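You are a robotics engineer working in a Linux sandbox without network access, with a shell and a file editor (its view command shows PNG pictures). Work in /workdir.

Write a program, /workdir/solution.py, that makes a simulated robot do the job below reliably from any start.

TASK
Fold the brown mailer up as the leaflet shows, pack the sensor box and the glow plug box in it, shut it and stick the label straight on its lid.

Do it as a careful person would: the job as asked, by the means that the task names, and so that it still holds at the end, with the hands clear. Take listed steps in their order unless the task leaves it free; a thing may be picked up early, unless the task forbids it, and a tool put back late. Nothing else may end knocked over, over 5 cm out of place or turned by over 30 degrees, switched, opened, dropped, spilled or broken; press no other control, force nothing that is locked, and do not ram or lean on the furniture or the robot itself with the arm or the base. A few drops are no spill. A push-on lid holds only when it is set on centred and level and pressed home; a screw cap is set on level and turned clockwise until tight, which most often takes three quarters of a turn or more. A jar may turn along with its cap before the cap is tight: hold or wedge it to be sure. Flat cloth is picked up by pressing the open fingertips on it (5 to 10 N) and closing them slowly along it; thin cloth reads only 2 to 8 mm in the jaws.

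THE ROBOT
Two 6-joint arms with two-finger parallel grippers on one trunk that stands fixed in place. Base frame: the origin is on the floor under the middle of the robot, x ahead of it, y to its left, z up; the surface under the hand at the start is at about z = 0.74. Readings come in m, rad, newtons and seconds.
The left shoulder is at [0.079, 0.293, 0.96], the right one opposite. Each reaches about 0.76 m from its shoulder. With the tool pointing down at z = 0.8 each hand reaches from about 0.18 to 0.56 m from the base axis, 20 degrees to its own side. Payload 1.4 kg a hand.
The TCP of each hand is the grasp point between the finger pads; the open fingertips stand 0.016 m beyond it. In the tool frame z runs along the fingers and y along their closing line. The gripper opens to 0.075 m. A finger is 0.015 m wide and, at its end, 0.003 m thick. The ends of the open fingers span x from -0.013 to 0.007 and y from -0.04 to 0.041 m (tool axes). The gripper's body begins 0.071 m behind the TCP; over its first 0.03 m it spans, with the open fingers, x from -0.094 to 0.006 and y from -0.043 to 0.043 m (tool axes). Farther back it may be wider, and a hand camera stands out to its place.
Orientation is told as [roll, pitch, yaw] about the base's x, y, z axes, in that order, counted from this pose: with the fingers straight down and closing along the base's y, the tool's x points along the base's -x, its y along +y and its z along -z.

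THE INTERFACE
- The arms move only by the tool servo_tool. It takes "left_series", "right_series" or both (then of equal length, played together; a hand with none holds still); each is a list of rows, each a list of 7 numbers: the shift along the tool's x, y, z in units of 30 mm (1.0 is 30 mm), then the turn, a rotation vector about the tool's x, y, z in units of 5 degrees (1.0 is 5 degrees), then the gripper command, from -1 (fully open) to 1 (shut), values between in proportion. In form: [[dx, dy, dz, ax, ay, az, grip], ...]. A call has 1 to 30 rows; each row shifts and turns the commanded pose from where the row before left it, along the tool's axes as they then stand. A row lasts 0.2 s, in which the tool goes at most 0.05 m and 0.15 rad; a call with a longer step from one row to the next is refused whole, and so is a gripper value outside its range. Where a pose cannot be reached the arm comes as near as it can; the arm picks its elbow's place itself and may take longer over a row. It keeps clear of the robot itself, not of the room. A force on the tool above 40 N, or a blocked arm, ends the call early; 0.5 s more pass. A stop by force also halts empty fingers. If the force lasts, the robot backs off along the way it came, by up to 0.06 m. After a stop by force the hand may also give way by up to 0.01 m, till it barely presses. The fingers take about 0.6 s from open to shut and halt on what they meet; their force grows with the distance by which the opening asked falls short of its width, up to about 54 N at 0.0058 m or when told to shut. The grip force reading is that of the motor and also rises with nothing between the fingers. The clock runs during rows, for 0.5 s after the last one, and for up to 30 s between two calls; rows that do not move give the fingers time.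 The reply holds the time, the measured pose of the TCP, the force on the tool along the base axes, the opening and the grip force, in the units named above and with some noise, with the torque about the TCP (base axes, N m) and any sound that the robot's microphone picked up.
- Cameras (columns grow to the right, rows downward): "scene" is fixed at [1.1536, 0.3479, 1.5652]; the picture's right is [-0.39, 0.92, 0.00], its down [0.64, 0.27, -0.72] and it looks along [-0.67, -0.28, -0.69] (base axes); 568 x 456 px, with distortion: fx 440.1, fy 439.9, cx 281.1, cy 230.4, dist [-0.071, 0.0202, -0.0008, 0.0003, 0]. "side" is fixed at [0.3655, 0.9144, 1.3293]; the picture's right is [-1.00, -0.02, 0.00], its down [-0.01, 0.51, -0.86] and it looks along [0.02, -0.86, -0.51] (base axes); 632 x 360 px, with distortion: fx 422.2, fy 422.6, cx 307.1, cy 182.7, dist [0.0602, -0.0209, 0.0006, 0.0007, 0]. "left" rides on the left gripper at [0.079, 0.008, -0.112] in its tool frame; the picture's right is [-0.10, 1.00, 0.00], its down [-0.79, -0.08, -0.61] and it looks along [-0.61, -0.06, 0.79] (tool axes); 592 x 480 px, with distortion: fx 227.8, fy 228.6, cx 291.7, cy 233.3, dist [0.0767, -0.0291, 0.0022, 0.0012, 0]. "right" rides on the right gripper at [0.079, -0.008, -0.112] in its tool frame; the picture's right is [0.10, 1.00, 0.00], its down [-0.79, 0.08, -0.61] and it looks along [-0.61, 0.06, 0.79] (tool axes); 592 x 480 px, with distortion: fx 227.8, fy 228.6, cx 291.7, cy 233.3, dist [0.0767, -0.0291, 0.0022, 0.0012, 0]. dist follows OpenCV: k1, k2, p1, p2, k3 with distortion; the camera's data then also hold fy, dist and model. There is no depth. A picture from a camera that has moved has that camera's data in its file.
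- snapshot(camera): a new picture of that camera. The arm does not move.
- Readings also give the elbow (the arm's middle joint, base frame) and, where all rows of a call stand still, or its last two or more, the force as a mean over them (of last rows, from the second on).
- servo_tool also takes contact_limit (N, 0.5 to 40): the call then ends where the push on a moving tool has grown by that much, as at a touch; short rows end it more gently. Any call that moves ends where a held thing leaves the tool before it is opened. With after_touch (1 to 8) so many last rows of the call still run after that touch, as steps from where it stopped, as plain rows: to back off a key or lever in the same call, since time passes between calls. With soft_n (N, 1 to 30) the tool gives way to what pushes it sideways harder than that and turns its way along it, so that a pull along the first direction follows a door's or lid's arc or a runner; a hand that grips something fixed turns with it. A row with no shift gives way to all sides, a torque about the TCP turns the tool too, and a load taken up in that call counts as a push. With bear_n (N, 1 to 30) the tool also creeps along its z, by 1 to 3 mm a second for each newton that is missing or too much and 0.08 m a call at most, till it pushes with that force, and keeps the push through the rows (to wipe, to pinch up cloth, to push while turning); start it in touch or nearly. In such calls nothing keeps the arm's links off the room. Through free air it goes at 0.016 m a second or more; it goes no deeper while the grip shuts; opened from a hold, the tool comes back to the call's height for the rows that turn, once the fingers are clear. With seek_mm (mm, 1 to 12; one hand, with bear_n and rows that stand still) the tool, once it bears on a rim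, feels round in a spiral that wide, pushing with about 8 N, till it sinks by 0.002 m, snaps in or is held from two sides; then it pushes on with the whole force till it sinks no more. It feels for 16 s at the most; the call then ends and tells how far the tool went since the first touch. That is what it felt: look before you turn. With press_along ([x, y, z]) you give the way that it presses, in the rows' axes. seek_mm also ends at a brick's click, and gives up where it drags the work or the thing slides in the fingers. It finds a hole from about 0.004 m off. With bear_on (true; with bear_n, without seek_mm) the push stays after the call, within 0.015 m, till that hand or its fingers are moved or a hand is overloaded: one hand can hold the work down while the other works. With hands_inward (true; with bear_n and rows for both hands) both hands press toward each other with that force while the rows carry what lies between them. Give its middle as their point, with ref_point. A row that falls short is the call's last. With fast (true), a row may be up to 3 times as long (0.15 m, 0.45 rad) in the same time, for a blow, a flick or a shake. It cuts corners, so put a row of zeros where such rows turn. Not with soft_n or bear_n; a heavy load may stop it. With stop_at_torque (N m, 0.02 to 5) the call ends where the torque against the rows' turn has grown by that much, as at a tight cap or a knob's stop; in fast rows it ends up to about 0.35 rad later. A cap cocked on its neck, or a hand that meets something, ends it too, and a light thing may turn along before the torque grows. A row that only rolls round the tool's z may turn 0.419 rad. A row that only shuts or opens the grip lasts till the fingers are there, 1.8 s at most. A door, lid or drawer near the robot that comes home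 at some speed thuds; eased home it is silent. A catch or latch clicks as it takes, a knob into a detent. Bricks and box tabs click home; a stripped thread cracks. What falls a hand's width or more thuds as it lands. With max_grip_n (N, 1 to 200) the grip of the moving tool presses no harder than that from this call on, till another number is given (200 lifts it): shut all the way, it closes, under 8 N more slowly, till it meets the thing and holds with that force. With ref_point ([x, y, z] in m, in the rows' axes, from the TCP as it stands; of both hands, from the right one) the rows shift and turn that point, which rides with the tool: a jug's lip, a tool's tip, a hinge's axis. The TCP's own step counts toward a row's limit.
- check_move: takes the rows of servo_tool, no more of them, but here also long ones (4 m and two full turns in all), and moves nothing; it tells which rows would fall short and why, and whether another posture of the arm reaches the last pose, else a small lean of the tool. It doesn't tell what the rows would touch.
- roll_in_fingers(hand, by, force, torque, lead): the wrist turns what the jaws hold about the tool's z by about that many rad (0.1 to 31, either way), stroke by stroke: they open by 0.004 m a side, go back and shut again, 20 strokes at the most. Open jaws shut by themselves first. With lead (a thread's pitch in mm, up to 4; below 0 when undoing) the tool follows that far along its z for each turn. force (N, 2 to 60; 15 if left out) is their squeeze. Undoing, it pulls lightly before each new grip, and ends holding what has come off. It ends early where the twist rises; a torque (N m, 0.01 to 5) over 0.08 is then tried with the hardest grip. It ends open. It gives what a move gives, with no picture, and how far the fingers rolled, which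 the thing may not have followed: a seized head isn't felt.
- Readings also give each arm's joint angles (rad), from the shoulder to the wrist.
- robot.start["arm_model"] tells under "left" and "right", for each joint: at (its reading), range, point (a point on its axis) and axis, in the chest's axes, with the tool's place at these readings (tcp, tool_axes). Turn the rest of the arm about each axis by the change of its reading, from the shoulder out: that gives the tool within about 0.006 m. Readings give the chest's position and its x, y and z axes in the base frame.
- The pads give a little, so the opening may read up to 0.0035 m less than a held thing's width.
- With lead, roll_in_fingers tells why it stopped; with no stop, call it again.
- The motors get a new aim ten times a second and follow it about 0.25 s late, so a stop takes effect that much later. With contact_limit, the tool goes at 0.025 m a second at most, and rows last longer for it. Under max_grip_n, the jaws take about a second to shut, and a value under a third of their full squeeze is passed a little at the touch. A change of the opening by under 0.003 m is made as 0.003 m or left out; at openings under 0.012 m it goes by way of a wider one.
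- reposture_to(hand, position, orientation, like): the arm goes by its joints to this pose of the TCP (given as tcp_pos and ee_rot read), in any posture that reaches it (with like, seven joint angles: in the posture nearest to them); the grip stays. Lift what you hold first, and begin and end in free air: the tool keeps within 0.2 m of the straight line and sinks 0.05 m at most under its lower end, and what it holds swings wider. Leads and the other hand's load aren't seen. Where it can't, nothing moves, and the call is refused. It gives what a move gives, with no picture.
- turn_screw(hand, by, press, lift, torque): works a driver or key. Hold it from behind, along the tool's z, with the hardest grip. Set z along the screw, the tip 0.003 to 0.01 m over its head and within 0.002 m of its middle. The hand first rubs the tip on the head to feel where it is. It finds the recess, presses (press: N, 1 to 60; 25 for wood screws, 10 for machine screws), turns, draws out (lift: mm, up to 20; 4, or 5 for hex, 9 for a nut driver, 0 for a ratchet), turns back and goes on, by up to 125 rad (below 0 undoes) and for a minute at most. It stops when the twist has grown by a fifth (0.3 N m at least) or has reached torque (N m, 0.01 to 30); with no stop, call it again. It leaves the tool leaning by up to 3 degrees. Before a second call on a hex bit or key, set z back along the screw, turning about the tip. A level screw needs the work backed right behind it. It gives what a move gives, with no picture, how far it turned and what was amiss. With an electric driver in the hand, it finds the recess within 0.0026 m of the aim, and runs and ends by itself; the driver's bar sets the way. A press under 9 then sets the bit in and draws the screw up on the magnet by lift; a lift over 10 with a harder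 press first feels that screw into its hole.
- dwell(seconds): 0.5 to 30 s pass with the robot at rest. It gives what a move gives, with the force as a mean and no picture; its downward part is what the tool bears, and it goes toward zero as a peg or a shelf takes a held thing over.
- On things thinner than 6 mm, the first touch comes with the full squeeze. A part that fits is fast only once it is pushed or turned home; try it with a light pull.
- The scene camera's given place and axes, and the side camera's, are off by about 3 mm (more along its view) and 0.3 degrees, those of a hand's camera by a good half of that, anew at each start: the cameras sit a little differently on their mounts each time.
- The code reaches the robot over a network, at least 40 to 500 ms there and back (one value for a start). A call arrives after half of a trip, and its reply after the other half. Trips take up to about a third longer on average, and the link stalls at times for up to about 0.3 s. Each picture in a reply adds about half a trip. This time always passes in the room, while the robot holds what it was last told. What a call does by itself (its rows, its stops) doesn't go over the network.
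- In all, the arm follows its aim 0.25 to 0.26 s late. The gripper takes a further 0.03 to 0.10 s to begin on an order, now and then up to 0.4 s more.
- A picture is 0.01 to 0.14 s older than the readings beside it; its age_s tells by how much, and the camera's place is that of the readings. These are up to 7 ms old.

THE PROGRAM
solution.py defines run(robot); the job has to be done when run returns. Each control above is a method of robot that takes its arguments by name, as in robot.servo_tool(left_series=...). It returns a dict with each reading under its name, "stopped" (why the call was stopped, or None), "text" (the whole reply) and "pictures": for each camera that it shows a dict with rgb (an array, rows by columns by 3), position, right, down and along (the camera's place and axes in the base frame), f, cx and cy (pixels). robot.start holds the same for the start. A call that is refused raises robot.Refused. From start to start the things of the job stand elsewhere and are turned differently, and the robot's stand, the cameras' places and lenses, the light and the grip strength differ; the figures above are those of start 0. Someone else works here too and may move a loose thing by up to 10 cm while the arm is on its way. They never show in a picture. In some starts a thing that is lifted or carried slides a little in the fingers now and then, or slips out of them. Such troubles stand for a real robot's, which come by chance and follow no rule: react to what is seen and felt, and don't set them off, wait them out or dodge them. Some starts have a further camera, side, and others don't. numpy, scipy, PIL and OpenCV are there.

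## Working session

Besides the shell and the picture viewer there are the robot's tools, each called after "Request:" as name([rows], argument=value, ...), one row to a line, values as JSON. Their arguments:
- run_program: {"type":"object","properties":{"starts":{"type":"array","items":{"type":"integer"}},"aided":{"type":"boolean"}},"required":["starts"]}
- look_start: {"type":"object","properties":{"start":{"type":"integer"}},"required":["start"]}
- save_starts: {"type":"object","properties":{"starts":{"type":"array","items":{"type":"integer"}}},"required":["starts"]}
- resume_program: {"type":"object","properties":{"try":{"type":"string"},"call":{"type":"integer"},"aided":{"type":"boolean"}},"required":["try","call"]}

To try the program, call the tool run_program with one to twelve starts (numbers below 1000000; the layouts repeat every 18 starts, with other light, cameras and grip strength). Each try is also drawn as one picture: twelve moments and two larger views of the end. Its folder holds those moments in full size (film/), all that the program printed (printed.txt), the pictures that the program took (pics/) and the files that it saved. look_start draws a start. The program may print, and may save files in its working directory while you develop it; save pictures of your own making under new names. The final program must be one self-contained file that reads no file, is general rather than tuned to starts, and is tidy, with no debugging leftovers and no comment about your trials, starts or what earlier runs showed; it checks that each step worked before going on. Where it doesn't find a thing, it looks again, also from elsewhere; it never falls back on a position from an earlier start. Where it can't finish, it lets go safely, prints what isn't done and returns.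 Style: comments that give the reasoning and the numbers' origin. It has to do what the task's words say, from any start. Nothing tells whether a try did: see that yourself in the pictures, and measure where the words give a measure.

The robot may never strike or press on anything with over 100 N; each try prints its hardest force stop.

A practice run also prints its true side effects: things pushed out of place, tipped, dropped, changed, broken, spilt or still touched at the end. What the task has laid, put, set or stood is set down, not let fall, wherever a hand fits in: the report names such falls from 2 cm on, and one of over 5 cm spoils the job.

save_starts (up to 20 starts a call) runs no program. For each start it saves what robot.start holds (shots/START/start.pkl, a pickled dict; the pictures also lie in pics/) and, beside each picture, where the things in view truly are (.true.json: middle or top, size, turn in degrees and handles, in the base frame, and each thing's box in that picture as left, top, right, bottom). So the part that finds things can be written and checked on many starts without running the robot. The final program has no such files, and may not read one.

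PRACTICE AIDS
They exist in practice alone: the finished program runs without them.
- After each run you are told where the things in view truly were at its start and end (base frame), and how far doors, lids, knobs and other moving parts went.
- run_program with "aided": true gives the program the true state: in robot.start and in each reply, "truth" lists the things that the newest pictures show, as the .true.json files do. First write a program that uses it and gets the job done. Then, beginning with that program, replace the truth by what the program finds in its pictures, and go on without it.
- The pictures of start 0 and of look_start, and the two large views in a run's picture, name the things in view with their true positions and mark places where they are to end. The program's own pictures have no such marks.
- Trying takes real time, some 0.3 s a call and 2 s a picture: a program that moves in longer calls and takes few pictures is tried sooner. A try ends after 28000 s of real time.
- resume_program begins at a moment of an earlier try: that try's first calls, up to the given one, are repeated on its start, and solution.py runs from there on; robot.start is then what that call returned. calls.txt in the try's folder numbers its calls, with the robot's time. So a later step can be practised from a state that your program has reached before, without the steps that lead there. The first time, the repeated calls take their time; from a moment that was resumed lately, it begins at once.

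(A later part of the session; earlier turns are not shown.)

```bash
cd /workdir && cat src/47_things.py src/70_watch.py
```

```text
# ------------------------------------------------------------------ finding the other things
# Each rating runs from -1 to 1 over a picture whose light and warmth count from the table's.

def dark(view):
    return np.minimum((-view.light - 0.55) / 0.2, -view.card).clip(-1, 1)


def paper(view):
    return np.minimum((view.light + 0.6) / 0.2, -view.card).clip(-1, 1)


def printed(view):
    """The leaflet's drawings: pale brown patches close to white."""
    size = np.ones((15, 15), np.uint8) if view.camera in HANDS else np.ones((9, 9), np.uint8)
    return np.minimum(cv2.dilate(view.warmth, size) / 0.05 - 2, cv2.dilate(paper(view), size)).clip(-1, 1)


def carton(view, colour):
    """A box's colour, or less surely its black stripe; white print and glare say little against it."""
    return np.maximum(colour.clip(-0.5, 1), 0.5 * dark(view) - 0.2)


def blue(view):
    return carton(view, np.minimum(-view.warmth, -view.green - view.warmth * 2 / 3) / 0.15 - 1.7)


def green(view):
    return carton(view, np.minimum(view.green - view.warmth / 3, view.green + view.warmth * 2 / 3) / 0.08 - 1.3)


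class Shape:
    """A block as the cameras know it: points that show its colour, and points along its edges."""

    def __init__(self, size, rating, lean=0, step=0.006):
        self.size, self.rating, self.step = size, rating, step
        self.seat = pose(R=turn(Y * rad(lean))) @ pose(size[2] / 2 * Z)
        self.radius = np.linalg.norm(size[:2]) / 2
        self.body = grid_of(*[np.linspace(-0.4, 0.4, 5) * s if s > 0.025 else [0.3 * s] for s in size])
        edges = []
        for along, a, b in (np.roll(np.eye(3), i, 0) for i in range(3)):
            count = int(14 * (size @ along) / size.max())
            for t, i, j in grid_of((np.arange(count) + 0.5) / max(count, 1) - 0.5, [-1, 1], [-1, 1]):
                edges.append([size * (t * along + (i * a + j * b) / 2), along, i * a, j * b])
        self.points, self.along, *self.faces = np.swapaxes(edges, 0, 1)

    def block(self, frame):
        return block(frame, self.size * [-0.5, -0.5, 0], self.size * [0.5, 0.5, 1])

    def _colour(self, view, rating, frames):
        """The mean rating of the body's points, and the share of them that is in sight."""
        P = apply(frames, self.body)
        uv = view.project(P)
        seen = view.shows(P, uv)
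        return np.array([(seen * view.pick(rating, uv)).mean(1), seen.mean(1)])

    def _beside(self, view, rating, frames):
        """How much of the same colour there is 2 cm from the block's foot, on the sides in sight."""
        out = np.repeat([X, -X, Y, -Y], 3, 0)
        foot = self.size * (out / 2 + np.cross(Z, out) * np.tile([[-0.4], [0], [0.4]], (4, 1))) + 0.02 * out
        P = apply(frames, foot)
        uv, facing = view.project(P), ((apply(inverse(frames), [view.eye]) - foot) * out).sum(-1) > 0
        return (facing * view.shows(P, uv) * view.pick(rating, uv).clip(0)).sum(1) / np.maximum(1, facing.sum(1))

    def _edges(self, view, frames, tolerance):
        P, to_eye = apply(frames, self.points), apply(inverse(frames), [view.eye]) - self.points
        uv, n = view.across(P, self.along @ np.swapaxes(frames[:, :3, :3], 1, 2))
        facing = np.any([(to_eye * face).sum(-1) > 0 for face in self.faces], 0)
        seen = (facing & view.shows(P, uv)) / facing.sum(1, keepdims=True)
        strength = view.edge_strength(uv, n, tolerance * view.focal[0] / np.linalg.norm(to_eye, axis=-1))
        return np.array([(seen * np.interp(strength, [0.005, 0.05, 0.4], [-0.3, 0.6, 1.3])).sum(1), seen.sum(1)])

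    def find(self, views, places, ground=np.eye(4)):
        """The block's frame if the pictures show it near one of these places; ground moves the table's plane."""
        ratings, around = [self.rating(view) for view in views], grid_of(*[[0, -1, 1, -2, 2, -3, 3]] * 3) / [1, 1, self.radius]

        def rate(places, tolerance, weights):
            frames = ground @ frame_at(places) @ self.seat
            return (np.tensordot(weights, [self._colour(*pair, frames) for pair in zip(views, ratings)], 1),
                    np.tensordot(weights, [self._edges(view, frames, tolerance) for view in views], 1))

        frames = ground @ frame_at(places) @ self.seat
        standing_out = sum(self._colour(*pair, frames)[0] - 1.3 * self._beside(*pair, frames) for pair in zip(views, ratings))
        likely = np.argsort(-standing_out)[:800]
        places, scores = places[likely], 0.5 * standing_out[likely] + rate(places[likely], 1.3 * self.step, np.ones(len(views)))[1][0]
        best = (-np.inf, None)
        for _ in range(3):
            place = places[np.argmax(scores)]
            scores[np.linalg.norm((places - place) * [1, 1, self.radius], axis=1) < 4 * self.step] = -np.inf
            # The cameras disagree by some mm, so the one that sees the thing largest has the say.
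            weights = np.array([view.focal[0] / gap(view.pose, ground @ frame_at(place))[0] / 400 for view in views]) ** 2
            for step in self.step / np.array([1, 3, 10]):
                near = place + step * around
                body, edges = rate(near, 0.6 * step, weights)
                i = np.argmax(0.5 * body[0] + edges[0])
                place = near[i]
            self.note = [*getattr(self, "note", []), np.r_[body[0, i] / (body[1, i] + 1e-9), edges[0, i] / (edges[1, i] + 1e-9), edges[1, i]]]
            if edges[1, i] > 0.6 and edges[0, i] > 0.3 * edges[1, i] and body[0, i] > 0.1 * body[1, i]:
                best = max(best, (0.5 * body[0, i] + edges[0, i], ground @ frame_at(place)), key=lambda found: found[0])
            if scores.max() <= 0:
                break
        return best[1]


SHAPES = {"glow plug box": Shape(BOXES["glow plug box"], blue), "sensor box": Shape(BOXES["sensor box"], green),
          "feeder": Shape(mm(120, 118, 75), dark), "label": Shape(mm(56, 80, 0), paper),
          "easel": Shape(mm(0, 420, 297), printed, lean=27, step=0.012)}
LABEL_ON_FEEDER = pose(mm(0, -43, 75))
# Where each is looked for: the part of the table within the arms' reach, and behind it for the leaflet.
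HAUNTS = {name: grid_of(np.arange(0.22, 0.78, 0.016), np.arange(-0.2, 0.68, 0.016), rad(np.arange(0, 180, 20))) for name in BOXES}
HAUNTS["feeder"] = grid_of(np.arange(0.24, 0.7, 0.02), np.arange(-0.64, -0.05, 0.02), rad(np.arange(0, 90, 15)))
HAUNTS["easel"] = grid_of(np.arange(0.55, 0.9, 0.02), np.arange(-0.4, 0.41, 0.025), rad(np.arange(-30, 31, 6)))
HAUNTS["mailer"] = grid_of(np.arange(0.2, 0.65, 0.04), np.arange(-0.26, 0.36, 0.04), rad(np.arange(-180, 180, 20)))


# ------------------------------------------------------------------ looking about

NEARBY = grid_of(*[np.arange(-0.12, 0.13, 0.03)] * 2, rad(np.arange(-45, 46, 15)))    # someone may move a thing by 10 cm
INSIDE = frame_at(grid_of(np.arange(-0.045, 0.05, 0.015), np.arange(-0.036, 0.04, 0.012), rad(np.arange(0, 180, 15)))) - pose(TABLE * Z) + np.eye(4)
# Poses of the left hand over the blank's middle that turn each joint well: place, camera's heading, lean, its heading.
CALIBRATION = [(mm(0, 40, 150), 180, 0, 0), (mm(20, 40, 110), 130, 35, 130), (mm(0, 70, 120), 80, 20, 160),
               (mm(40, 80, 110), 160, 45, 75), (mm(-30, 40, 110), 220, 35, 120), (mm(0, 120, 100), 170, 25, -110)]


class Watcher(Rig):
    """Knows where everything is, and moves the hands between those things."""

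    def __init__(self, robot):
        super().__init__(robot)
        self.things = {}        # blocks of what stands on the table beside the mailer
        self.packed = {}        # boxes in the mailer: x, y, yaw in its frame
        self.label = None       # x, y, yaw of the label on the lid, likewise
        self.clamped = None     # (hand, wall) while a hand holds the mailer by a wall
        self.tints = {}         # how bright and warm the table looks to each camera

    def trace(self, *a, **k):
        pass

    def view(self, camera, picture=None):
        """Takes a picture and works out what the robot and the other things hide in it."""
        picture = picture or self.robot.snapshot(camera=camera)["pictures"][camera]
        arm = self.arms.get(camera)
        view = View(camera, picture, self.joints(camera), arm.bend(), np.linalg.norm(arm.push[:3])) if arm else View(camera, picture)
        self.tracker.place(view)
        balls = []
        for hand in HANDS:
            q = self.joints(hand) - self.arms[hand].bend()
            centres, radii = self.balls(hand, q, self.width(hand))
            points = self.chains[hand].links(q)[1]
            balls += [(centres, radii + (0.002 if hand == camera else 0.007)), (np.linspace(points[0], points[2], 10), np.full(10, 0.055))]
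        view.hide_robot(*(np.concatenate(part) for part in zip(*balls)))
        view.hide(self.things.values())
        if camera not in self.tints:
            table = grid_of(np.arange(0.3, 0.6, 0.01), np.arange(-0.45, 0.45, 0.01), [TABLE])
            uv = view.project(table)
            light, warmth = (view.pick(image, uv[view.shows(table, uv)]) for image in (view.light, view.warmth))
            lit = np.percentile(light, 70)
            self.tints[camera] = lit, np.median(warmth[light >= lit])
        view.balance(*self.tints[camera])
        return view

    def angle(self, crease):
        return self.tracker.angle(crease)

    def placed(self, aims):
        return [aim.within(self.tracker.frame) for aim in aims]

    def obstacles(self):
        return panel_blocks(self.tracker["mailer"]) + list(self.things.values())

    def comfort(self, hand, poses, width, obstacles, room=0.025, push=None, frames=None):
        """1 or more where a hand can well take a pose, and push there; 0 or less where it cannot.

        With the mailer's frame for each pose, the forearm also has to clear the lid."""
        chain = self.chains[hand]
        q = chain.angles(poses)
        balls = arm_balls(chain, np.nan_to_num(q), width or 0)
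        q = q - self.tracker[hand][:6]
        # At 35 degrees the elbow has 5 mm of reach left, at 60 degrees 30 mm.
        scores = [chain.margin(q) / 0.35, (np.nan_to_num(deg(q[:, 2])) - 35) / 25,
                  clearance(balls, [BEAM]) / 0.03, clearance(balls, obstacles) / room]
        if frames is not None and self.angle("back") > 45:
            lid = panel_blocks(self.tracker["mailer"], ("lid", "tuck", "left wing", "right wing"))
            lid = [(back @ self.tracker.frame @ inverse(frames), low, high) for back, low, high in lid]
            scores.append(0.5 + clearance((balls[0][:, balls[1] == LINK_RADIUS], LINK_RADIUS), lid) / 0.016)
        if push is not None:
            q = q + (push[:, None] @ chain.jacobian(q))[:, 0] * (1 / STIFFNESS + FLEX)
            scores.append(clearance(arm_balls(chain, np.nan_to_num(q), width or 0), [BEAM]) / 0.025)
        return np.min(scores, 0)

    def reach(self, hand, aim):
        """Travels to an aim in the base frame; an idle other hand makes way if it has to."""
        obstacles = self.obstacles() + [TABLE_TOP]
        try:
            return self.travel(hand, aim, obstacles)
        except Blocked:
            if self.arms[OTHER[hand]].push.any():
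                raise
            self.park(OTHER[hand])
            return self.travel(hand, aim, obstacles)

    def park(self, hand):
        rest = tool([0.30, -0.33 * SIDE[hand], 0.95], -X)
        if gap(self.goal(hand), rest)[0] > 0.02:
            self.travel(hand, Aim(rest), self.obstacles() + [TABLE_TOP])

    def park_both(self):
        """Where the left hand finds no way at first, it will once the right one is gone."""
        for hand in ("left", "right", "left"):
            with suppress(Failed):
                self.park(hand)

    def withdraw(self):
        """Takes both hands off the work, from wherever a step has ended."""
        self.clamped = None
        for hand in sorted(HANDS, key=lambda hand: np.linalg.norm(self.arms[hand].push)):
            arm = self.arms[hand]
            if clearance(self.balls(hand), self.obstacles() + [TABLE_TOP]) > 0.015 and not arm.push.any():
                continue
            with suppress(Failed):
                self.play({hand: [np.r_[self.joints(hand) - arm.bend(), np.zeros(6), arm.width]] * 4})
                arm.load = NO_LOAD
                self.grip(hand, min(FULL_OPENING, self.width(hand) + 0.012), max_grip_n=200)
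            for way in (-0.06 * self.goal(hand)[:3, 2], 0.06 * Z):
                with suppress(Failed):
                    self.move(hand, [Aim(self.goal(hand)).moved(way)], 0.08)
                    break

    def peer(self, hand, target, bearings, rises, distance):
        """Brings a hand's camera to that distance from a point, from the roomiest of these directions (degrees)."""
        chain, poses = self.chains[hand], []
        seat = pose(mm(79, -8 * SIDE[hand], -128), turn(rad([-3.5 * SIDE[hand], -37.7, 0])))
        for bearing in rad(bearings):
            for rise in rad(rises):
                out = np.cos(rise) * heading(bearing) + np.sin(rise) * Z
                camera = tool(target + distance * out, heading(bearing), 90 - deg(rise))
                poses += [camera @ pose(R=turn(Z * roll)) @ inverse(seat) for roll in rad(np.arange(0, 360, 20))]
        q = np.nan_to_num(chain.angles(np.array(poses)))
        score = np.minimum(self.comfort(hand, np.array(poses), 0, self.obstacles() + [TABLE_TOP], 0.04),
                           apart(arm_balls(chain, q, 0), self.balls(OTHER[hand])) / 0.06)
        best = np.argmax(np.minimum(score, 1) - 0.03 * np.abs(q - self.arms[hand].q).sum(1))
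        if score[best] < 0.5:
            return False
        try:
            return self.reach(hand, Aim(poses[best], 0))
        except Blocked:
            return False

    # -------------------------------------------------------------- the mailer

    def views(self, *cameras):
        return [self.view(camera) for camera in (*self.fixed_cameras, *(cameras or HANDS))]

    def glance(self, hand):
        """A picture from where a hand has just come to; the other cameras help if the mailer is not as expected."""
        self.tracker.loosen(0.0015, 1)
        if self.tracker.follow([self.view(hand)], enough=0.7) <= 0.7:
            self.tracker.loosen(0.005, 2.5)
            if self.tracker.follow(self.views(), self.tracker["mailer"][:3] + NEARBY) <= POOR_FIT:
                raise Moved("the mailer is not where it was")

    def look(self):
        """Brings the mailer's model up to date, and looks again from elsewhere while any of it is in doubt."""
        self.tracker.loosen(0.004, 2.5)
        for tries in range(5):
            fit = self.tracker.follow(self.views(), self.tracker["mailer"][:3] + NEARBY if tries < 2 else HAUNTS["mailer"])
            panel = next((crease for crease in CREASES if self.tracker.doubt(crease) > SURE), "floor")
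            self.trace(f"look {fit:.2f} {panel}")
            if fit > (0.68 if tries < 2 else POOR_FIT) and (panel == "floor" or tries >= 2):
                return
            if fit <= POOR_FIT:
                self.withdraw()
                self.tracker.loosen(0.01, 7)
                if tries == 0:
                    self.park_both()
                    continue
            frames = self.tracker.frames
            target = apply(frames[NAMES.index(panel)], OUTLINES[panel].mean(0))
            free = sorted((hand for hand in HANDS if not self.arms[hand].push.any()), key=lambda hand: (hand in panel) == tries % 2)
            rises = (35, 50) if tries % 2 else (60, 78)
            bearings = [b for b in range(0, 360, 30) if panel_hits(
                frames, target + 0.3 * heading(rad(b)) + 0.3 * np.tan(rad(rises[0])) * Z, target[None]).min() > -0.005]
            any(self.peer(hand, target, bearings or [180], rises, 0.24 if fit > POOR_FIT else 0.4) for hand in free)
        raise Failed("the mailer cannot be made out")

    def calibrate(self, hand):
        """Pictures of the flat blank from six postures show the arm's errors to about 1 mm."""
        chain, flip = self.chains[hand], np.array([1, -SIDE[hand], 1])
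        for offset, camera, lean, toward in CALIBRATION:
            # Where a pose over the blank is too tight, one nearer to the arm's own ground does as well.
            middles = np.linspace(self.tracker.frame[:3, 3], flip * [0.37, 0.12, TABLE + 0.02], 8)
            poses = np.array([tool(m + flip * offset, flip * heading(rad(camera)), lean, flip * heading(rad(toward))) for m in middles])
            with suppress(Failed):
                self.reach(hand, Aim(poses[np.argmax(self.comfort(hand, poses, 0, self.obstacles(), 0.04).clip(max=0.7))], 0))
                fit = self.tracker.follow([self.view(hand)])
                self.trace(f"cal {fit:.2f}")
        self.park(hand)

    # -------------------------------------------------------------- the other things

    def spot(self, name, views, places, height=0.0):
        others = panel_blocks(self.tracker["mailer"]) + [thing for key, thing in self.things.items() if key != name]
        for view in views:
            view.hide(others)
        return SHAPES[name].find(views, places, pose(height * Z))

    def seek(self, name, hand, notice, views=None):
        """Takes pictures until notice finds a thing in them: first from here, then from above its part of the table."""
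        if notice(views or self.views(hand)):
            return
        low, high = HAUNTS[name].min(0), HAUNTS[name].max(0)
        targets = [inverse(self.things[name][0])[:3, 3]] if name in self.things else []
        targets += [np.r_[(low + (high - low) * [x, y, 0])[:2], TABLE] for x in (0.3, 0.65) for y in (0.5, 0.8, 0.2)]
        for target in targets:
            if self.peer(hand, target, range(90, 271, 30), (35, 50, 70), 0.33) and notice(self.views(hand)):
                return
        raise Failed(f"the {name} is nowhere to be seen")

    def notice_box(self, name, views):
        inside = None
        if self.angle("left outer") > 60:
            inside = self.spot(name, views, np.array([place_of(self.tracker.frame @ frame) for frame in INSIDE]), CARD + 0.0005)
        if inside is not None and np.all(np.abs((inverse(self.tracker.frame) @ inside)[:2, 3]) < mm(65, 48)):
            self.packed[name] = place_of(inverse(self.tracker.frame) @ inside)
            self.things.pop(name, None)
            return True
        frame = self.spot(name, views, HAUNTS[name])
        if frame is not None:
            self.things[name] = SHAPES[name].block(frame)
            self.packed.pop(name, None)
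        return frame is not None

    def notice_label(self, views):
        """Finds the feeder, and on one of its four sides the label."""
        feeder = self.spot("feeder", views, HAUNTS["feeder"])
        frames = [inverse(self.things["feeder"][0])] if "feeder" in self.things else []
        if feeder is not None:
            frames += [feeder @ pose(R=turn(Z * a)) @ LABEL_ON_FEEDER for a in rad([0, 90, 180, 270])]
        label = SHAPES["label"].find(views, np.array([place_of(frame) for frame in frames]), pose(0.075 * Z)) if frames else None
        if label is not None:
            self.things["feeder"] = block(label, mm(-62, -42, -75), mm(62, 105, 12))
        return label is not None

    def notice_easel(self, views):
        frame = self.spot("easel", views, HAUNTS["easel"])
        if frame is not None:
            self.things["easel"] = block(frame @ SHAPES["easel"].seat, mm(0, -210, -150), mm(10, 210, 150))
        return frame is not None

    def find_box(self, name, views=None):
        self.seek(name, "left", partial(self.notice_box, name), views)

    def find_label(self, views=None):
        self.seek("feeder", "right", self.notice_label, views)

    def survey(self):
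        """Finds everything on the table, in the first pictures and with the hands drawn aside, and calibrates the arms."""
        self.tracker.locked = set(CREASES)
        views = [self.view(camera, picture) for camera, picture in self.robot.start["pictures"].items()]
        self.park_both()
        views += self.views()
        if self.tracker.follow([view for view in views if view.camera not in HANDS], HAUNTS["mailer"]) <= POOR_FIT:
            self.look()
        views = [view for view in views if view.camera not in HANDS or self.tracker.follow([view]) > POOR_FIT]
        self.seek("easel", "right", self.notice_easel, views)
        self.find_label(views)
        for name in BOXES:
            self.find_box(name, views)
        self.park_both()
        for hand in HANDS:
            self.calibrate(hand)
        self.tracker.locked = set()
```

```bash
cd /workdir && cat src/50_rig.py src/60_aims.py
```

```text
# ------------------------------------------------------------------ moving the arms

FULL_OPENING = 0.075
ROWS_PER_CALL, ROW_TIME = 30, 0.2
# Ways round things, shortest first: how far the hand rises, draws back toward its shoulder and steps aside.
DETOURS = sorted(((rise, back, aside) for rise in (0, 0.04, 0.1, 0.18, 0.25) for back in (0, 0.05, 0.11)
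                  for aside in (0, 0.06, 0.14)), key=lambda way: np.dot(way, [1, 1.2, 1.4]))
# Friction keeps each joint this far behind its aim (rad), so the aim is led by as much.
LAG = np.array([0.003, 0.012, 0.010, 0.006, 0.006, 0.006])
# N m per rad between a joint and its aim, from pressing on the table and reading the force.
STIFFNESS = np.array([80.0, 80.0, 80.0, 10.0, 10.0, 10.0])
# Rad per N m between a motor and its link: pressed on the table, the tips read 3 to 8 mm too low.
FLEX = np.array([0.0005, 0.0007, 0.0005, 0.008, 0.010, 0.010])


def tool(point, to_camera, lean=0.0, toward=None):
    """A fingertip pose. Upright, the fingers point down and the camera stands out along to_camera;
    from there the wrist is leant by `lean` degrees toward the level direction `toward`."""
    x = unit([to_camera[0], to_camera[1], 0])
    R = np.array([x, np.cross(-Z, x), -Z]).T
    if lean:
        R = turn(rad(lean) * np.cross(Z, unit(x if toward is None else toward))) @ R
    return pose(point, R)


class Aim:
    """A waypoint: the fingertips' pose, the opening (None keeps it), and the force and torque
    that they are to put on the work there."""

    def __init__(self, at, width=None, force=(0, 0, 0), torque=(0, 0, 0)):
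        self.at, self.width, self.push = at, width, np.r_[force, torque].astype(float)

    def within(self, frame):
        R = frame[:3, :3]
        return Aim(frame @ self.at, self.width, R @ self.push[:3], R @ self.push[3:])

    def moved(self, d):
        return Aim(shifted(self.at, d), self.width)

    def pushing(self, force):
        return Aim(self.at, self.width, force)


class Arm:
    """What is known of one arm's command; the rows of servo_tool are steps from the last one."""

    def __init__(self, chain, joints):
        self.chain, self.width = chain, FULL_OPENING
        self.load = NO_LOAD                 # balls that fill what the hand carries
        self.restart(joints)

    def restart(self, joints):
        self.q = joints.copy()              # where the joints are meant to be
        self.push = np.zeros(6)
        self.lead = np.zeros(6)             # against friction
        self.late = False
        self.aim = self.chain.tip(joints)   # the pose that the robot has been given

    @property
    def knot(self):
        return np.r_[self.q, self.push, self.width]

    def wound(self, knot):
        """The joint aims that make the soft joints deliver a knot's force."""
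        return knot[:6] + self.chain.jacobian(knot[:6]).T @ knot[6:12] * (1 / STIFFNESS + FLEX)

    def bend(self):
        """How much farther the motors have turned than the links, under the present force."""
        return self.chain.jacobian(self.q).T @ self.push * FLEX

    def row(self, knot):
        """The row that leads to a knot of a path: six joint positions, force, torque and opening."""
        self.lead = np.clip(self.lead + 2 * (knot[:6] - self.q), -LAG, LAG)
        self.q, self.push, self.width = knot[:6], knot[6:12], knot[12]
        aim = self.chain.tip(np.clip(self.wound(knot) + self.lead, *(self.chain.range + [0.004, -0.004]).T))
        # A row may not be longer than 0.05 m and 0.15 rad; what is left over goes into the next.
        length = max(np.divide(gap(self.aim @ inverse(TIP), aim @ inverse(TIP)), [0.045, 0.14]))
        self.late = length > 1
        aim = between(self.aim, aim, 1 / length) if self.late else aim
        step = TIP @ inverse(self.aim) @ aim @ inverse(TIP)
        self.aim = aim
        grip = np.clip(1 - 2 * self.width / FULL_OPENING, -1, 1)
        return [*(step[:3, 3] / 0.03).tolist(), *(deg(turn_of(step[:3, :3])) / 5).tolist(), float(grip)]


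class Rig:
    """The robot, moved in true base-frame poses of the fingertips."""

    def __init__(self, robot):
        self.robot, self.reading = robot, robot.start
        chest = np.array(self.reading["chest position"])
        self.chains = {hand: Chain(self.reading["arm_model"][hand], chest) for hand in HANDS}
        self.arms = {hand: Arm(self.chains[hand], self.joints(hand)) for hand in HANDS}
        self.tracker = Tracker(self.chains)
        self.clicks = 0
        self.fixed_cameras = [c for c in ("scene", "side") if c in robot.start["pictures"]]

    def joints(self, hand):
        return np.array(self.reading[hand + "_joint angles"])[JOINTS]

    def width(self, hand):
        return self.reading[hand + "_gripper_width"]

    def force(self, hand):
        return np.array(self.reading[hand + "_contact_force"])

    def tip(self, hand):
        """Where the fingertips are."""
        return self.chains[hand].tip(self.joints(hand) - self.arms[hand].bend(), self.tracker[hand])

    def goal(self, hand):
        """Where they were last sent."""
        return self.chains[hand].tip(self.arms[hand].q, self.tracker[hand])

    def behind(self, hand):
        return (self.goal(hand) - self.tip(hand))[:3, 3]

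    def plan(self, hand, aims, speed):
        """Knots, a row apart, along straight lines through the aims."""
        arm, error = self.arms[hand], self.tracker[hand]
        knot, last, path = arm.knot, self.goal(hand), []
        for aim in aims:
            start, end = knot[6:], np.r_[aim.push, knot[12] if aim.width is None else aim.width]
            change = end - start
            distance, angle = gap(last, aim.at)
            distance = max(distance, np.linalg.norm(change[:3]) / 700)   # the arm gives about 700 N/m
            angle += 0.02 * np.linalg.norm(change[:3])                   # and the wrist up to 0.02 rad/N
            rows = max(distance / (speed * ROW_TIME), angle / min(0.11, speed * ROW_TIME * 8), abs(change[6]) / 0.025)
            rows = max(1, int(np.ceil(rows - 1e-6)))
            for i in range(1, rows + 1):
                q = arm.chain.solve(between(last, aim.at, i / rows), error)
                if arm.chain.margin(q) < 0:
                    raise Failed(f"the {hand} hand cannot reach where it has to go")
                knot = np.r_[q, start + change * i / rows]
                path.append(knot)
            last = aim.at
        return path

    def balls(self, hand, q=None, width=None):
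        """Balls that fill an arm where it is meant to be, or at other joint readings."""
        arm, error = self.arms[hand], self.tracker[hand]
        q = (arm.q if q is None else q) + arm.chain.offsets(arm.q, error)
        centres, radii = arm_balls(arm.chain, q, arm.width if width is None else width, arm.load)
        return apply(arm.chain.foot(error), centres), radii

    def check_room(self, paths):
        balls = {hand: self.balls(hand, paths[hand][:, :6], paths[hand][:, 12].max()) if hand in paths
                 else self.balls(hand) for hand in HANDS}
        # The robot itself judges the poses that it is given, which lie up to 9 cm beyond a pressing hand.
        given = [arm_balls(self.chains[hand], np.array([self.arms[hand].wound(knot) for knot in path]), path[:, 12].max())
                 for hand, path in paths.items()]
        if apart(*balls.values()).min() < 0.006 or min(clearance(b, [BEAM]).min() for b in [*balls.values(), *given]) < 0.002:
            raise Failed("the arm would touch the robot")

    def play(self, paths, **options):
        """Runs joint paths of one or both arms together; the shorter one is stretched."""
        count = max(len(path) for path in paths.values())
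        for hand, path in paths.items():
            knots = np.vstack([self.arms[hand].knot, path])
            at = np.linspace(0, len(path), count + 1)[1:]
            paths[hand] = np.array([np.interp(at, np.arange(len(knots)), column) for column in knots.T]).T
        self.check_room(paths)
        rows = {hand: [self.arms[hand].row(knot) for knot in path] for hand, path in paths.items()}
        while any(self.arms[hand].late for hand in paths):
            count += 1
            for hand, path in paths.items():
                rows[hand].append(self.arms[hand].row(path[-1]))
        for first in range(0, count, ROWS_PER_CALL):
            series = {hand + "_series": rows[hand][first:first + ROWS_PER_CALL] for hand in paths}
            before = {hand: self.joints(hand) for hand in HANDS}
            self.reading = self.robot.servo_tool(**series, **options)
            self.clicks += str(self.reading.get("heard")).count("click")
            short = [hand for hand in paths if any(key.startswith(hand + " hand out of reach") for key in self.reading)]
            if self.reading["stopped"] or short:
                # The robot has dropped the old command and goes on from where the arm stands.
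                holds = {hand: [self.arms[hand].knot] for hand in HANDS if hand not in paths and self.arms[hand].push.any()}
                for hand in HANDS if self.reading["stopped"] else paths:
                    self.arms[hand].restart(self.joints(hand) if hand in paths else before[hand])
                if holds and self.reading["stopped"]:
                    self.play({hand: path * 3 for hand, path in holds.items()})
                return False
        return True

    def move(self, hand, aims, speed=0.15, **options):
        return self.move_both({hand: aims}, speed, **options)

    def move_both(self, ways, speed=0.15, **options):
        return self.play({hand: self.plan(hand, aims, speed) for hand, aims in ways.items()}, **options)

    def grip(self, hand, width, **options):
        self.play({hand: [np.r_[self.arms[hand].knot[:12], width]]}, **options)

    def correction(self, hand, axes):
        """The change of force, along the given axes, that would bring the fingertips to their goal."""
        J = self.chains[hand].jacobian(self.arms[hand].q)[:3]
        give = axes @ (J * (1 / STIFFNESS + FLEX)) @ J.T @ axes.T
        return np.linalg.solve(give, axes @ self.behind(hand)) @ axes

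    def drive(self, hand, aims, step=0.014, axes=(X, Y, Z), limit=16.0, tolerance=0.003, tries=3, **options):
        """Follows a path against a load; tells whether the hand got to its end. The arm gives
        3 to 7 mm a newton, so after each short step the force is raised by what it fell behind."""
        arm, axes = self.arms[hand], np.array(axes)
        stops, last, width = [], self.goal(hand), arm.width
        for aim in aims:
            n = max(1, int(np.ceil(np.dot(gap(last, aim.at), [1, 0.05]) / step - 0.3)))
            new = width if aim.width is None else aim.width
            stops += [Aim(between(last, aim.at, t), width + t * (new - width)) for t in np.arange(1, n + 1) / n]
            last, width = aim.at, new
        halts = 0
        for i, stop in enumerate(stops + (stops[-1:] or [Aim(last)]) * tries):
            if i >= len(stops) and np.linalg.norm(axes @ self.behind(hand)) < tolerance:
                return True
            force = arm.push[:3] + 0.9 * self.correction(hand, axes)
            halts += not self.move(hand, [stop.pushing(force * min(1, limit / (np.linalg.norm(force) + 1e-9)))], 0.1, **options)
            if halts > 2:
                raise Failed(f"the {hand} arm is held up")
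        return np.linalg.norm(axes @ self.behind(hand)) < 2 * tolerance

    def travel(self, hand, aim, obstacles, room=0.015):
        """Goes through free air, joint by joint, by the first of some detours that keeps clear."""
        arm, chain, error = self.arms[hand], self.chains[hand], self.tracker[hand]
        width = arm.width if aim.width is None else aim.width
        ends = self.goal(hand), aim.at
        last = chain.solve(aim.at, error)
        if chain.margin(last) < 0:
            raise Failed(f"the {hand} hand cannot reach where it has to go")
        other, best = self.balls(OTHER[hand]), (-room, None)
        for rise, back, aside in DETOURS:
            level = max(T[2, 3] for T in ends) + rise
            stops = [chain.solve(shifted(T, Z * (level - T[2, 3]) - SIDE[hand] * aside * Y
                                         + back * unit((chain.point[0] - T[:3, 3]) * [1, 1, 0])), error)
                     for T in ends if rise or back or aside]
            stops = [arm.q] + [np.clip(q, *(chain.range + [0.05, -0.05]).T) for q in stops if not np.isnan(q).any()] + [last]
            q = np.vstack([np.linspace(a, b, self._rows(chain, a, b) + 1)[1:] for a, b in zip(stops, stops[1:])])
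            balls = self.balls(hand, np.vstack([arm.q, q]), max(width, arm.width))
            to_robot = np.minimum(clearance(balls, [BEAM]), apart(balls, other) - 0.012)
            if to_robot[1:].min() < 0.003:
                continue
            # Near its ends a way may be as tight as the ends themselves are.
            gaps = np.minimum(clearance(balls, obstacles), to_robot)
            slack = 0.002 * np.arange(len(gaps)) - 0.004
            allowed = np.minimum(room, np.minimum(gaps[0] + slack, gaps[-1] + slack[::-1]))
            best = max(best, ((gaps - allowed).min(), q), key=lambda pair: pair[0])
            if best[0] >= 0:
                break
        q = best[1]
        if q is None:
            raise Blocked(f"the {hand} hand finds no free way")
        done = self.play({hand: np.c_[q, np.zeros((len(q), 6)), np.linspace(arm.width, width, len(q) + 1)[1:]]})
        # A stop leaves the robot's own command a little off ours. In free air the joints show by how much.
        if done and (np.abs(self.joints(hand) - arm.q) > 0.008 + 1.5 * LAG).any():
            arm.aim, arm.q = chain.tip(self.joints(hand) + arm.lead), self.joints(hand)
            self.play({hand: [np.r_[last, np.zeros(6), width]] * 2})
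        return done

    @staticmethod
    def _rows(chain, a, b):
        """Rows for a move between two joint positions, at 0.2 m and 0.6 rad a second at most."""
        poses = chain.tip(np.linspace(a, b, 7))
        return 1 + int(6 * max(max(np.divide(gap(A, B), [0.04, 0.12])) for A, B in zip(poses, poses[1:])))


# ------------------------------------------------------------------ hand poses
# All paths are written in mm for the mailer's right side and mirrored for its left.


def at(side, point, camera, lean=0, toward=0, width=0.0):
    """An aim in the mailer's frame; camera and toward are headings in degrees from its x."""
    flip = np.array([SIDE[side], 1, 1])
    return Aim(tool(flip * point / 1000, flip * heading(rad(camera)), lean, flip * heading(rad(toward))), width / 1000)


def on_panel(name, point, **angles):
    """Where a point of the flat blank (mm) lies in the mailer's frame, with creases at these angles."""
    point = np.array(point, float)
    while name != "floor":
        parent, hinge, axis, _ = PANELS[name]
        point = apply(about(hinge * 1000, axis * rad(angles.get(name.split()[-1], 0))), point)
        name = parent
    return point


def backed(aim, distance):
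    """The aim drawn back along the fingers."""
    return aim.moved(-distance * aim.at[:3, 2])


# Where a flat flap is taken by its edge: middle of its crease, way out, length, camera's heading, lean toward it.
EDGES = {"front": ((40, -WALL_Y), -Y, FRONT_END - WALL_Y, 0, 0),
         "tuck": ((35, TUCK_Y), Y, TUCK_END - TUCK_Y, 0, 0),
         "inner": ((INNER_X, -3), X, END_X - INNER_X, -90, 26)}


def stroke_aim(side, flap, tilt, width=75.0, newtons=0.0):
    """Open jaws astride a flat flap, tilted about the fingertip that presses behind its crease."""
    crease, out, length, camera, lean = EDGES[flap]
    pivot = np.r_[crease, CARD * 1000] - out * 0.65 * (75 - length)
    flip = np.array([SIDE[side], 1, 1])
    upright = at(side, pivot + out * width / 2 + 7 * np.sin(rad(lean)) * Z, camera, lean, camera).at
    tilted = about(flip * pivot / 1000, rad(tilt) * np.cross(flip * out, Z)) @ upright
    force = -newtons * (Z + flip * out * (0.08 + tilt / 220))
    return Aim(tilted, width / 1000, force, np.cross(flip * pivot / 1000 - tilted[:3, 3], force))


def front_aim(angle, r):
    return at("right", on_panel("front", (30, -WALL_Y - r, -2.5), front=angle), 185, np.interp(angle, [20, 120, 165], [48, 66, 60]), -82)


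def back_aim(angle, lid, x, y, camera=-44, lean=49, toward=48):
    return at("left", on_panel("tuck", (x, y, -3), back=angle, lid=lid, tuck=8 * (y > TUCK_Y)), camera, lean, toward)


# The finger's way under the tuck and down the rising lid and back wall, as arguments of back_aim.
BACK_START = (0, 0, 80, 290)
BACK = [(0, 0, 65, 274), (4, 3, 62, 272), (10, 8, 60, 262), (18, 12, 58, 212), (30, 14, 58, 200),
        (41, 14, 58, 168, -55, 51, 56), (47, 8, 56, 132, -65, 52, 62), (53, 0, 54, 109, -70, 52, 65),
        (70, 0, 52, 107, -70, 51, 65), (90, 0, 50, 107, -75, 46, 68), (115, 0, 48, 107, -70, 38, 70),
        (140, 0, 45, 108, -60, 32, 70), (158, 0, 45, 105, -60, 30, 70)]
# Where the other hand pins the floor meanwhile, leaning out of the rising wall's way.
BACK_PIN = at("left", (0, -32, 2.8), -15, 49, -110, 6)
FRONT_PIN = at("right", (0, 22, 2.8), 180, 8, -175, 10)


def front_grasp(side, wall, x=-44, lean=32, width=None):
    """Jaws across the front wall, 22 mm below its rim, the wrist leaning away from the given side."""
    aim = at(side, (x, -WALL_Y, 46), 180, lean, 180)
    return Aim(about(mm(0, -WALL_Y, 1.4), X * rad(90 - wall)) @ aim.at, width and width / 1000)


def ear_aim(side, wall, angle, lean, off=4, height=16):
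    way = {"front": [(-125, 50, -35), (-105, 50, -15), (-100, 50, -15), (-95, 56, -25), (-85, 57, -12)],
           "back": [(-50, 55, 35), (-80, 55, 0), (-90, 55, -10), (-120, 50, -30), (-135, 52, -45)]}[wall]
    point = on_panel(f"right {wall} ear", (130, (WALL_Y + height) * (1 if wall == "back" else -1), -off), ear=angle, **{wall: lean})
    return at(side, point, *(np.interp(angle, [-35, 0, 45, 90, 140], column) for column in np.transpose(way)))


def roll_aim(side, x, z, lean, width, back=20, y=-10):
    """Jaws across a side wall, with the inner fingertip at x, z."""
    aim = at(side, (x, y, z), -90, np.hypot(lean, back), deg(np.arctan2(-back, lean)), width)
    across = aim.at[:3, 1]
    return aim.moved(across * np.sign(across[0]) * SIDE[side] * width / 2000)


# The way of the inner fingertip over a side wall: x, z, lean outward, opening, lean to the front, y.
ROLL_UP = [(245, 5, 50, 0, 10, -15), (210, 5, 50, 0, 10, -20), (182, 22, 50, 0, 12, -20), (160, 55, 46, 0, 18, -15),
           (130, 82, 42, 10, 25, -10), (100, 91, 40, 36, 30, -5), (78, 91, 36, 46, 33, 0)]
ROLL_AGAIN = [(120, 97, 50, 74, 25, -5), (70, 100, 46, 72, 30, 0), (50, 94, 42, 62, 34, 0)]
ROLL_DOWN = [(62, 76, 27, 44, 34, 0), (60, 58, 16, 42, 33, 2), (64, 45, 6, 36, 32, 4), (73, 38, 0, 25, 32, 5)]


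def side_grasp(side, z, width=None, lean=32):
    """Jaws across a side wall, the wrist leaning to the front to keep clear of the lid."""
    aim = at(side, (90, 5 - (z - 30) * np.tan(rad(32)) + 0.3 * (lean - 32), z), -90, lean, -90)
    return Aim(aim.at, width and width / 1000)


def clamp_aim(hand, wall):
    return front_grasp(OTHER[hand], 89) if wall == "front" else side_grasp(hand, 42)


def ridge_aim(side):
    return at(side, (88, 0, 70), 0, 8, 0, 36)


def box_grasp(flip=1, lean=0, width=None):
    """Jaws across a box's width, in a frame under its middle."""
    return Aim(tool(0.007 * Z, flip * X, lean), width)


# Where the boxes are let go: y, and a tilt that keeps the wrist off the standing lid.
BERTHS = {"glow plug box": (2, 8), "sensor box": (24, 17)}


def berth_aim(name, lean=0):
    y, tilt = BERTHS[name]
    return box_grasp(-1, lean).within(pose(mm(-9, y, 2.8) + BOXES[name][1] / 2 * np.sin(rad(tilt)) * Z, turn(X * rad(tilt))))


def spread_aim(share):
    """The jaws opening from beside the back wall, the hind finger nearly staying where it is."""
    return at("right", (-9, 33 - 13 * share, 12), 180, 12, -90, 46 * share)


def lid_frame(lid, tuck):
    """Takes the mailer's frame along with a tuck that was upright."""
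    return about(mm(0, WALL_Y, 1.4 + LID_Y - WALL_Y), X * rad(lid)) @ about(mm(0, WALL_Y, 1.4 + TUCK_Y - WALL_Y), X * rad(tuck))


def tuck_grasp(side, lid, tuck, width=None):
    """Jaws across the tuck, 22 mm from its crease, the wrist leaning out to the side."""
    return Aim(lid_frame(lid, tuck) @ at(side, (42, WALL_Y, 195), 0, 50, 0).at, width and width / 1000)


def wing_aim(side, lid, x, ahead, width):
    """Jaws across the lid's plane, the front fingertip at x and so many mm ahead of that plane."""
    aim = at(side, (x, WALL_Y - ahead, 127), -13, 70, -13, width)
    across = aim.at[:3, 1] * np.sign(aim.at[1, 1])
    return Aim(lid_frame(lid, 0) @ shifted(aim.at, across * width / 2000), aim.width)


WING = [(125, 16, 56), (114, 33, 58), (99, 43, 60), (80, 43, 58), (60, 38, 50), (46, 32, 42)]


def rim_aim(side):
    """Shut fingertips on a side wall's top, the hand leaning out of the lid's way."""
    return at(side, (91, -5, 71), -120, 35, -15, 3)


def tuck_aim(lid, tuck, r=46, width=74, off=3):
    """Jaws astride the tuck's crease: the front fingertip r mm along the tuck, the hind finger behind the lid."""
    axes = turn(X * rad(max(0, lid - 12))) @ at("right", Z, 0, np.interp(lid, [10, 60], [42, 10])).at[:3, :3]
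    tip = on_panel("tuck", (15, TUCK_Y + r, -off), back=90, lid=lid, tuck=tuck)
    return Aim(pose((tip + axes[:, 1] * np.sign(axes[1, 1]) * width / 2) / 1000, axes), width / 1000)


# The tuck passes inside the front wall only when bent by 107 degrees, with the lid at about 56.
TUCK_IN = [(18, 108, 44, 50), (36, 117, 41, 44), (56, 116, 34, 37), (69, 112, 26, 29)]


def lid_press(y, z, lean, width, newtons):
    """The hind fingertip on the lid while the front one lets the tuck go."""
    aim = at("right", (15, y, z), 0, lean, -78, width)
    return aim.moved(-aim.at[:3, 1] * np.sign(aim.at[1, 1]) * width / 2000).pushing(-newtons * Z)


LID_DOWN = [lid_press(-27, 100, 20, 40, 6), lid_press(-32, 72, 12, 44, 11)]


def label_aim(y, z, pitch, swing, flip, width=None):
    """Jaws over and under the label's near end, in its frame; swing turns the hand in the label's plane."""
    level = np.array([flip * X, -flip * Z, Y]).T
    return Aim(pose(mm(0, y, z), turn(-X * rad(pitch)) @ turn(Z * rad(swing)) @ level), width and width / 1000)


LABEL_SEAT = pose(mm(20, 0, 69))   # the label's frame on the shut lid, as on the leaflet's last picture
LAY = [(-6, 72), (-6, 53), (-18, 34), (-23, 17)]


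def label_press(hand, y):
    """Both fingertips on the laid label, side by side across it."""
    return at(hand, (20 * SIDE[hand], y, 68), -90, 10, -90, 30)


LABEL_PINS = [at("left", (-20, 22, 68), camera, lean, toward) for lean in (25, 38, 50) for toward in (20, 50) for camera in (0, 40, -40)]
```

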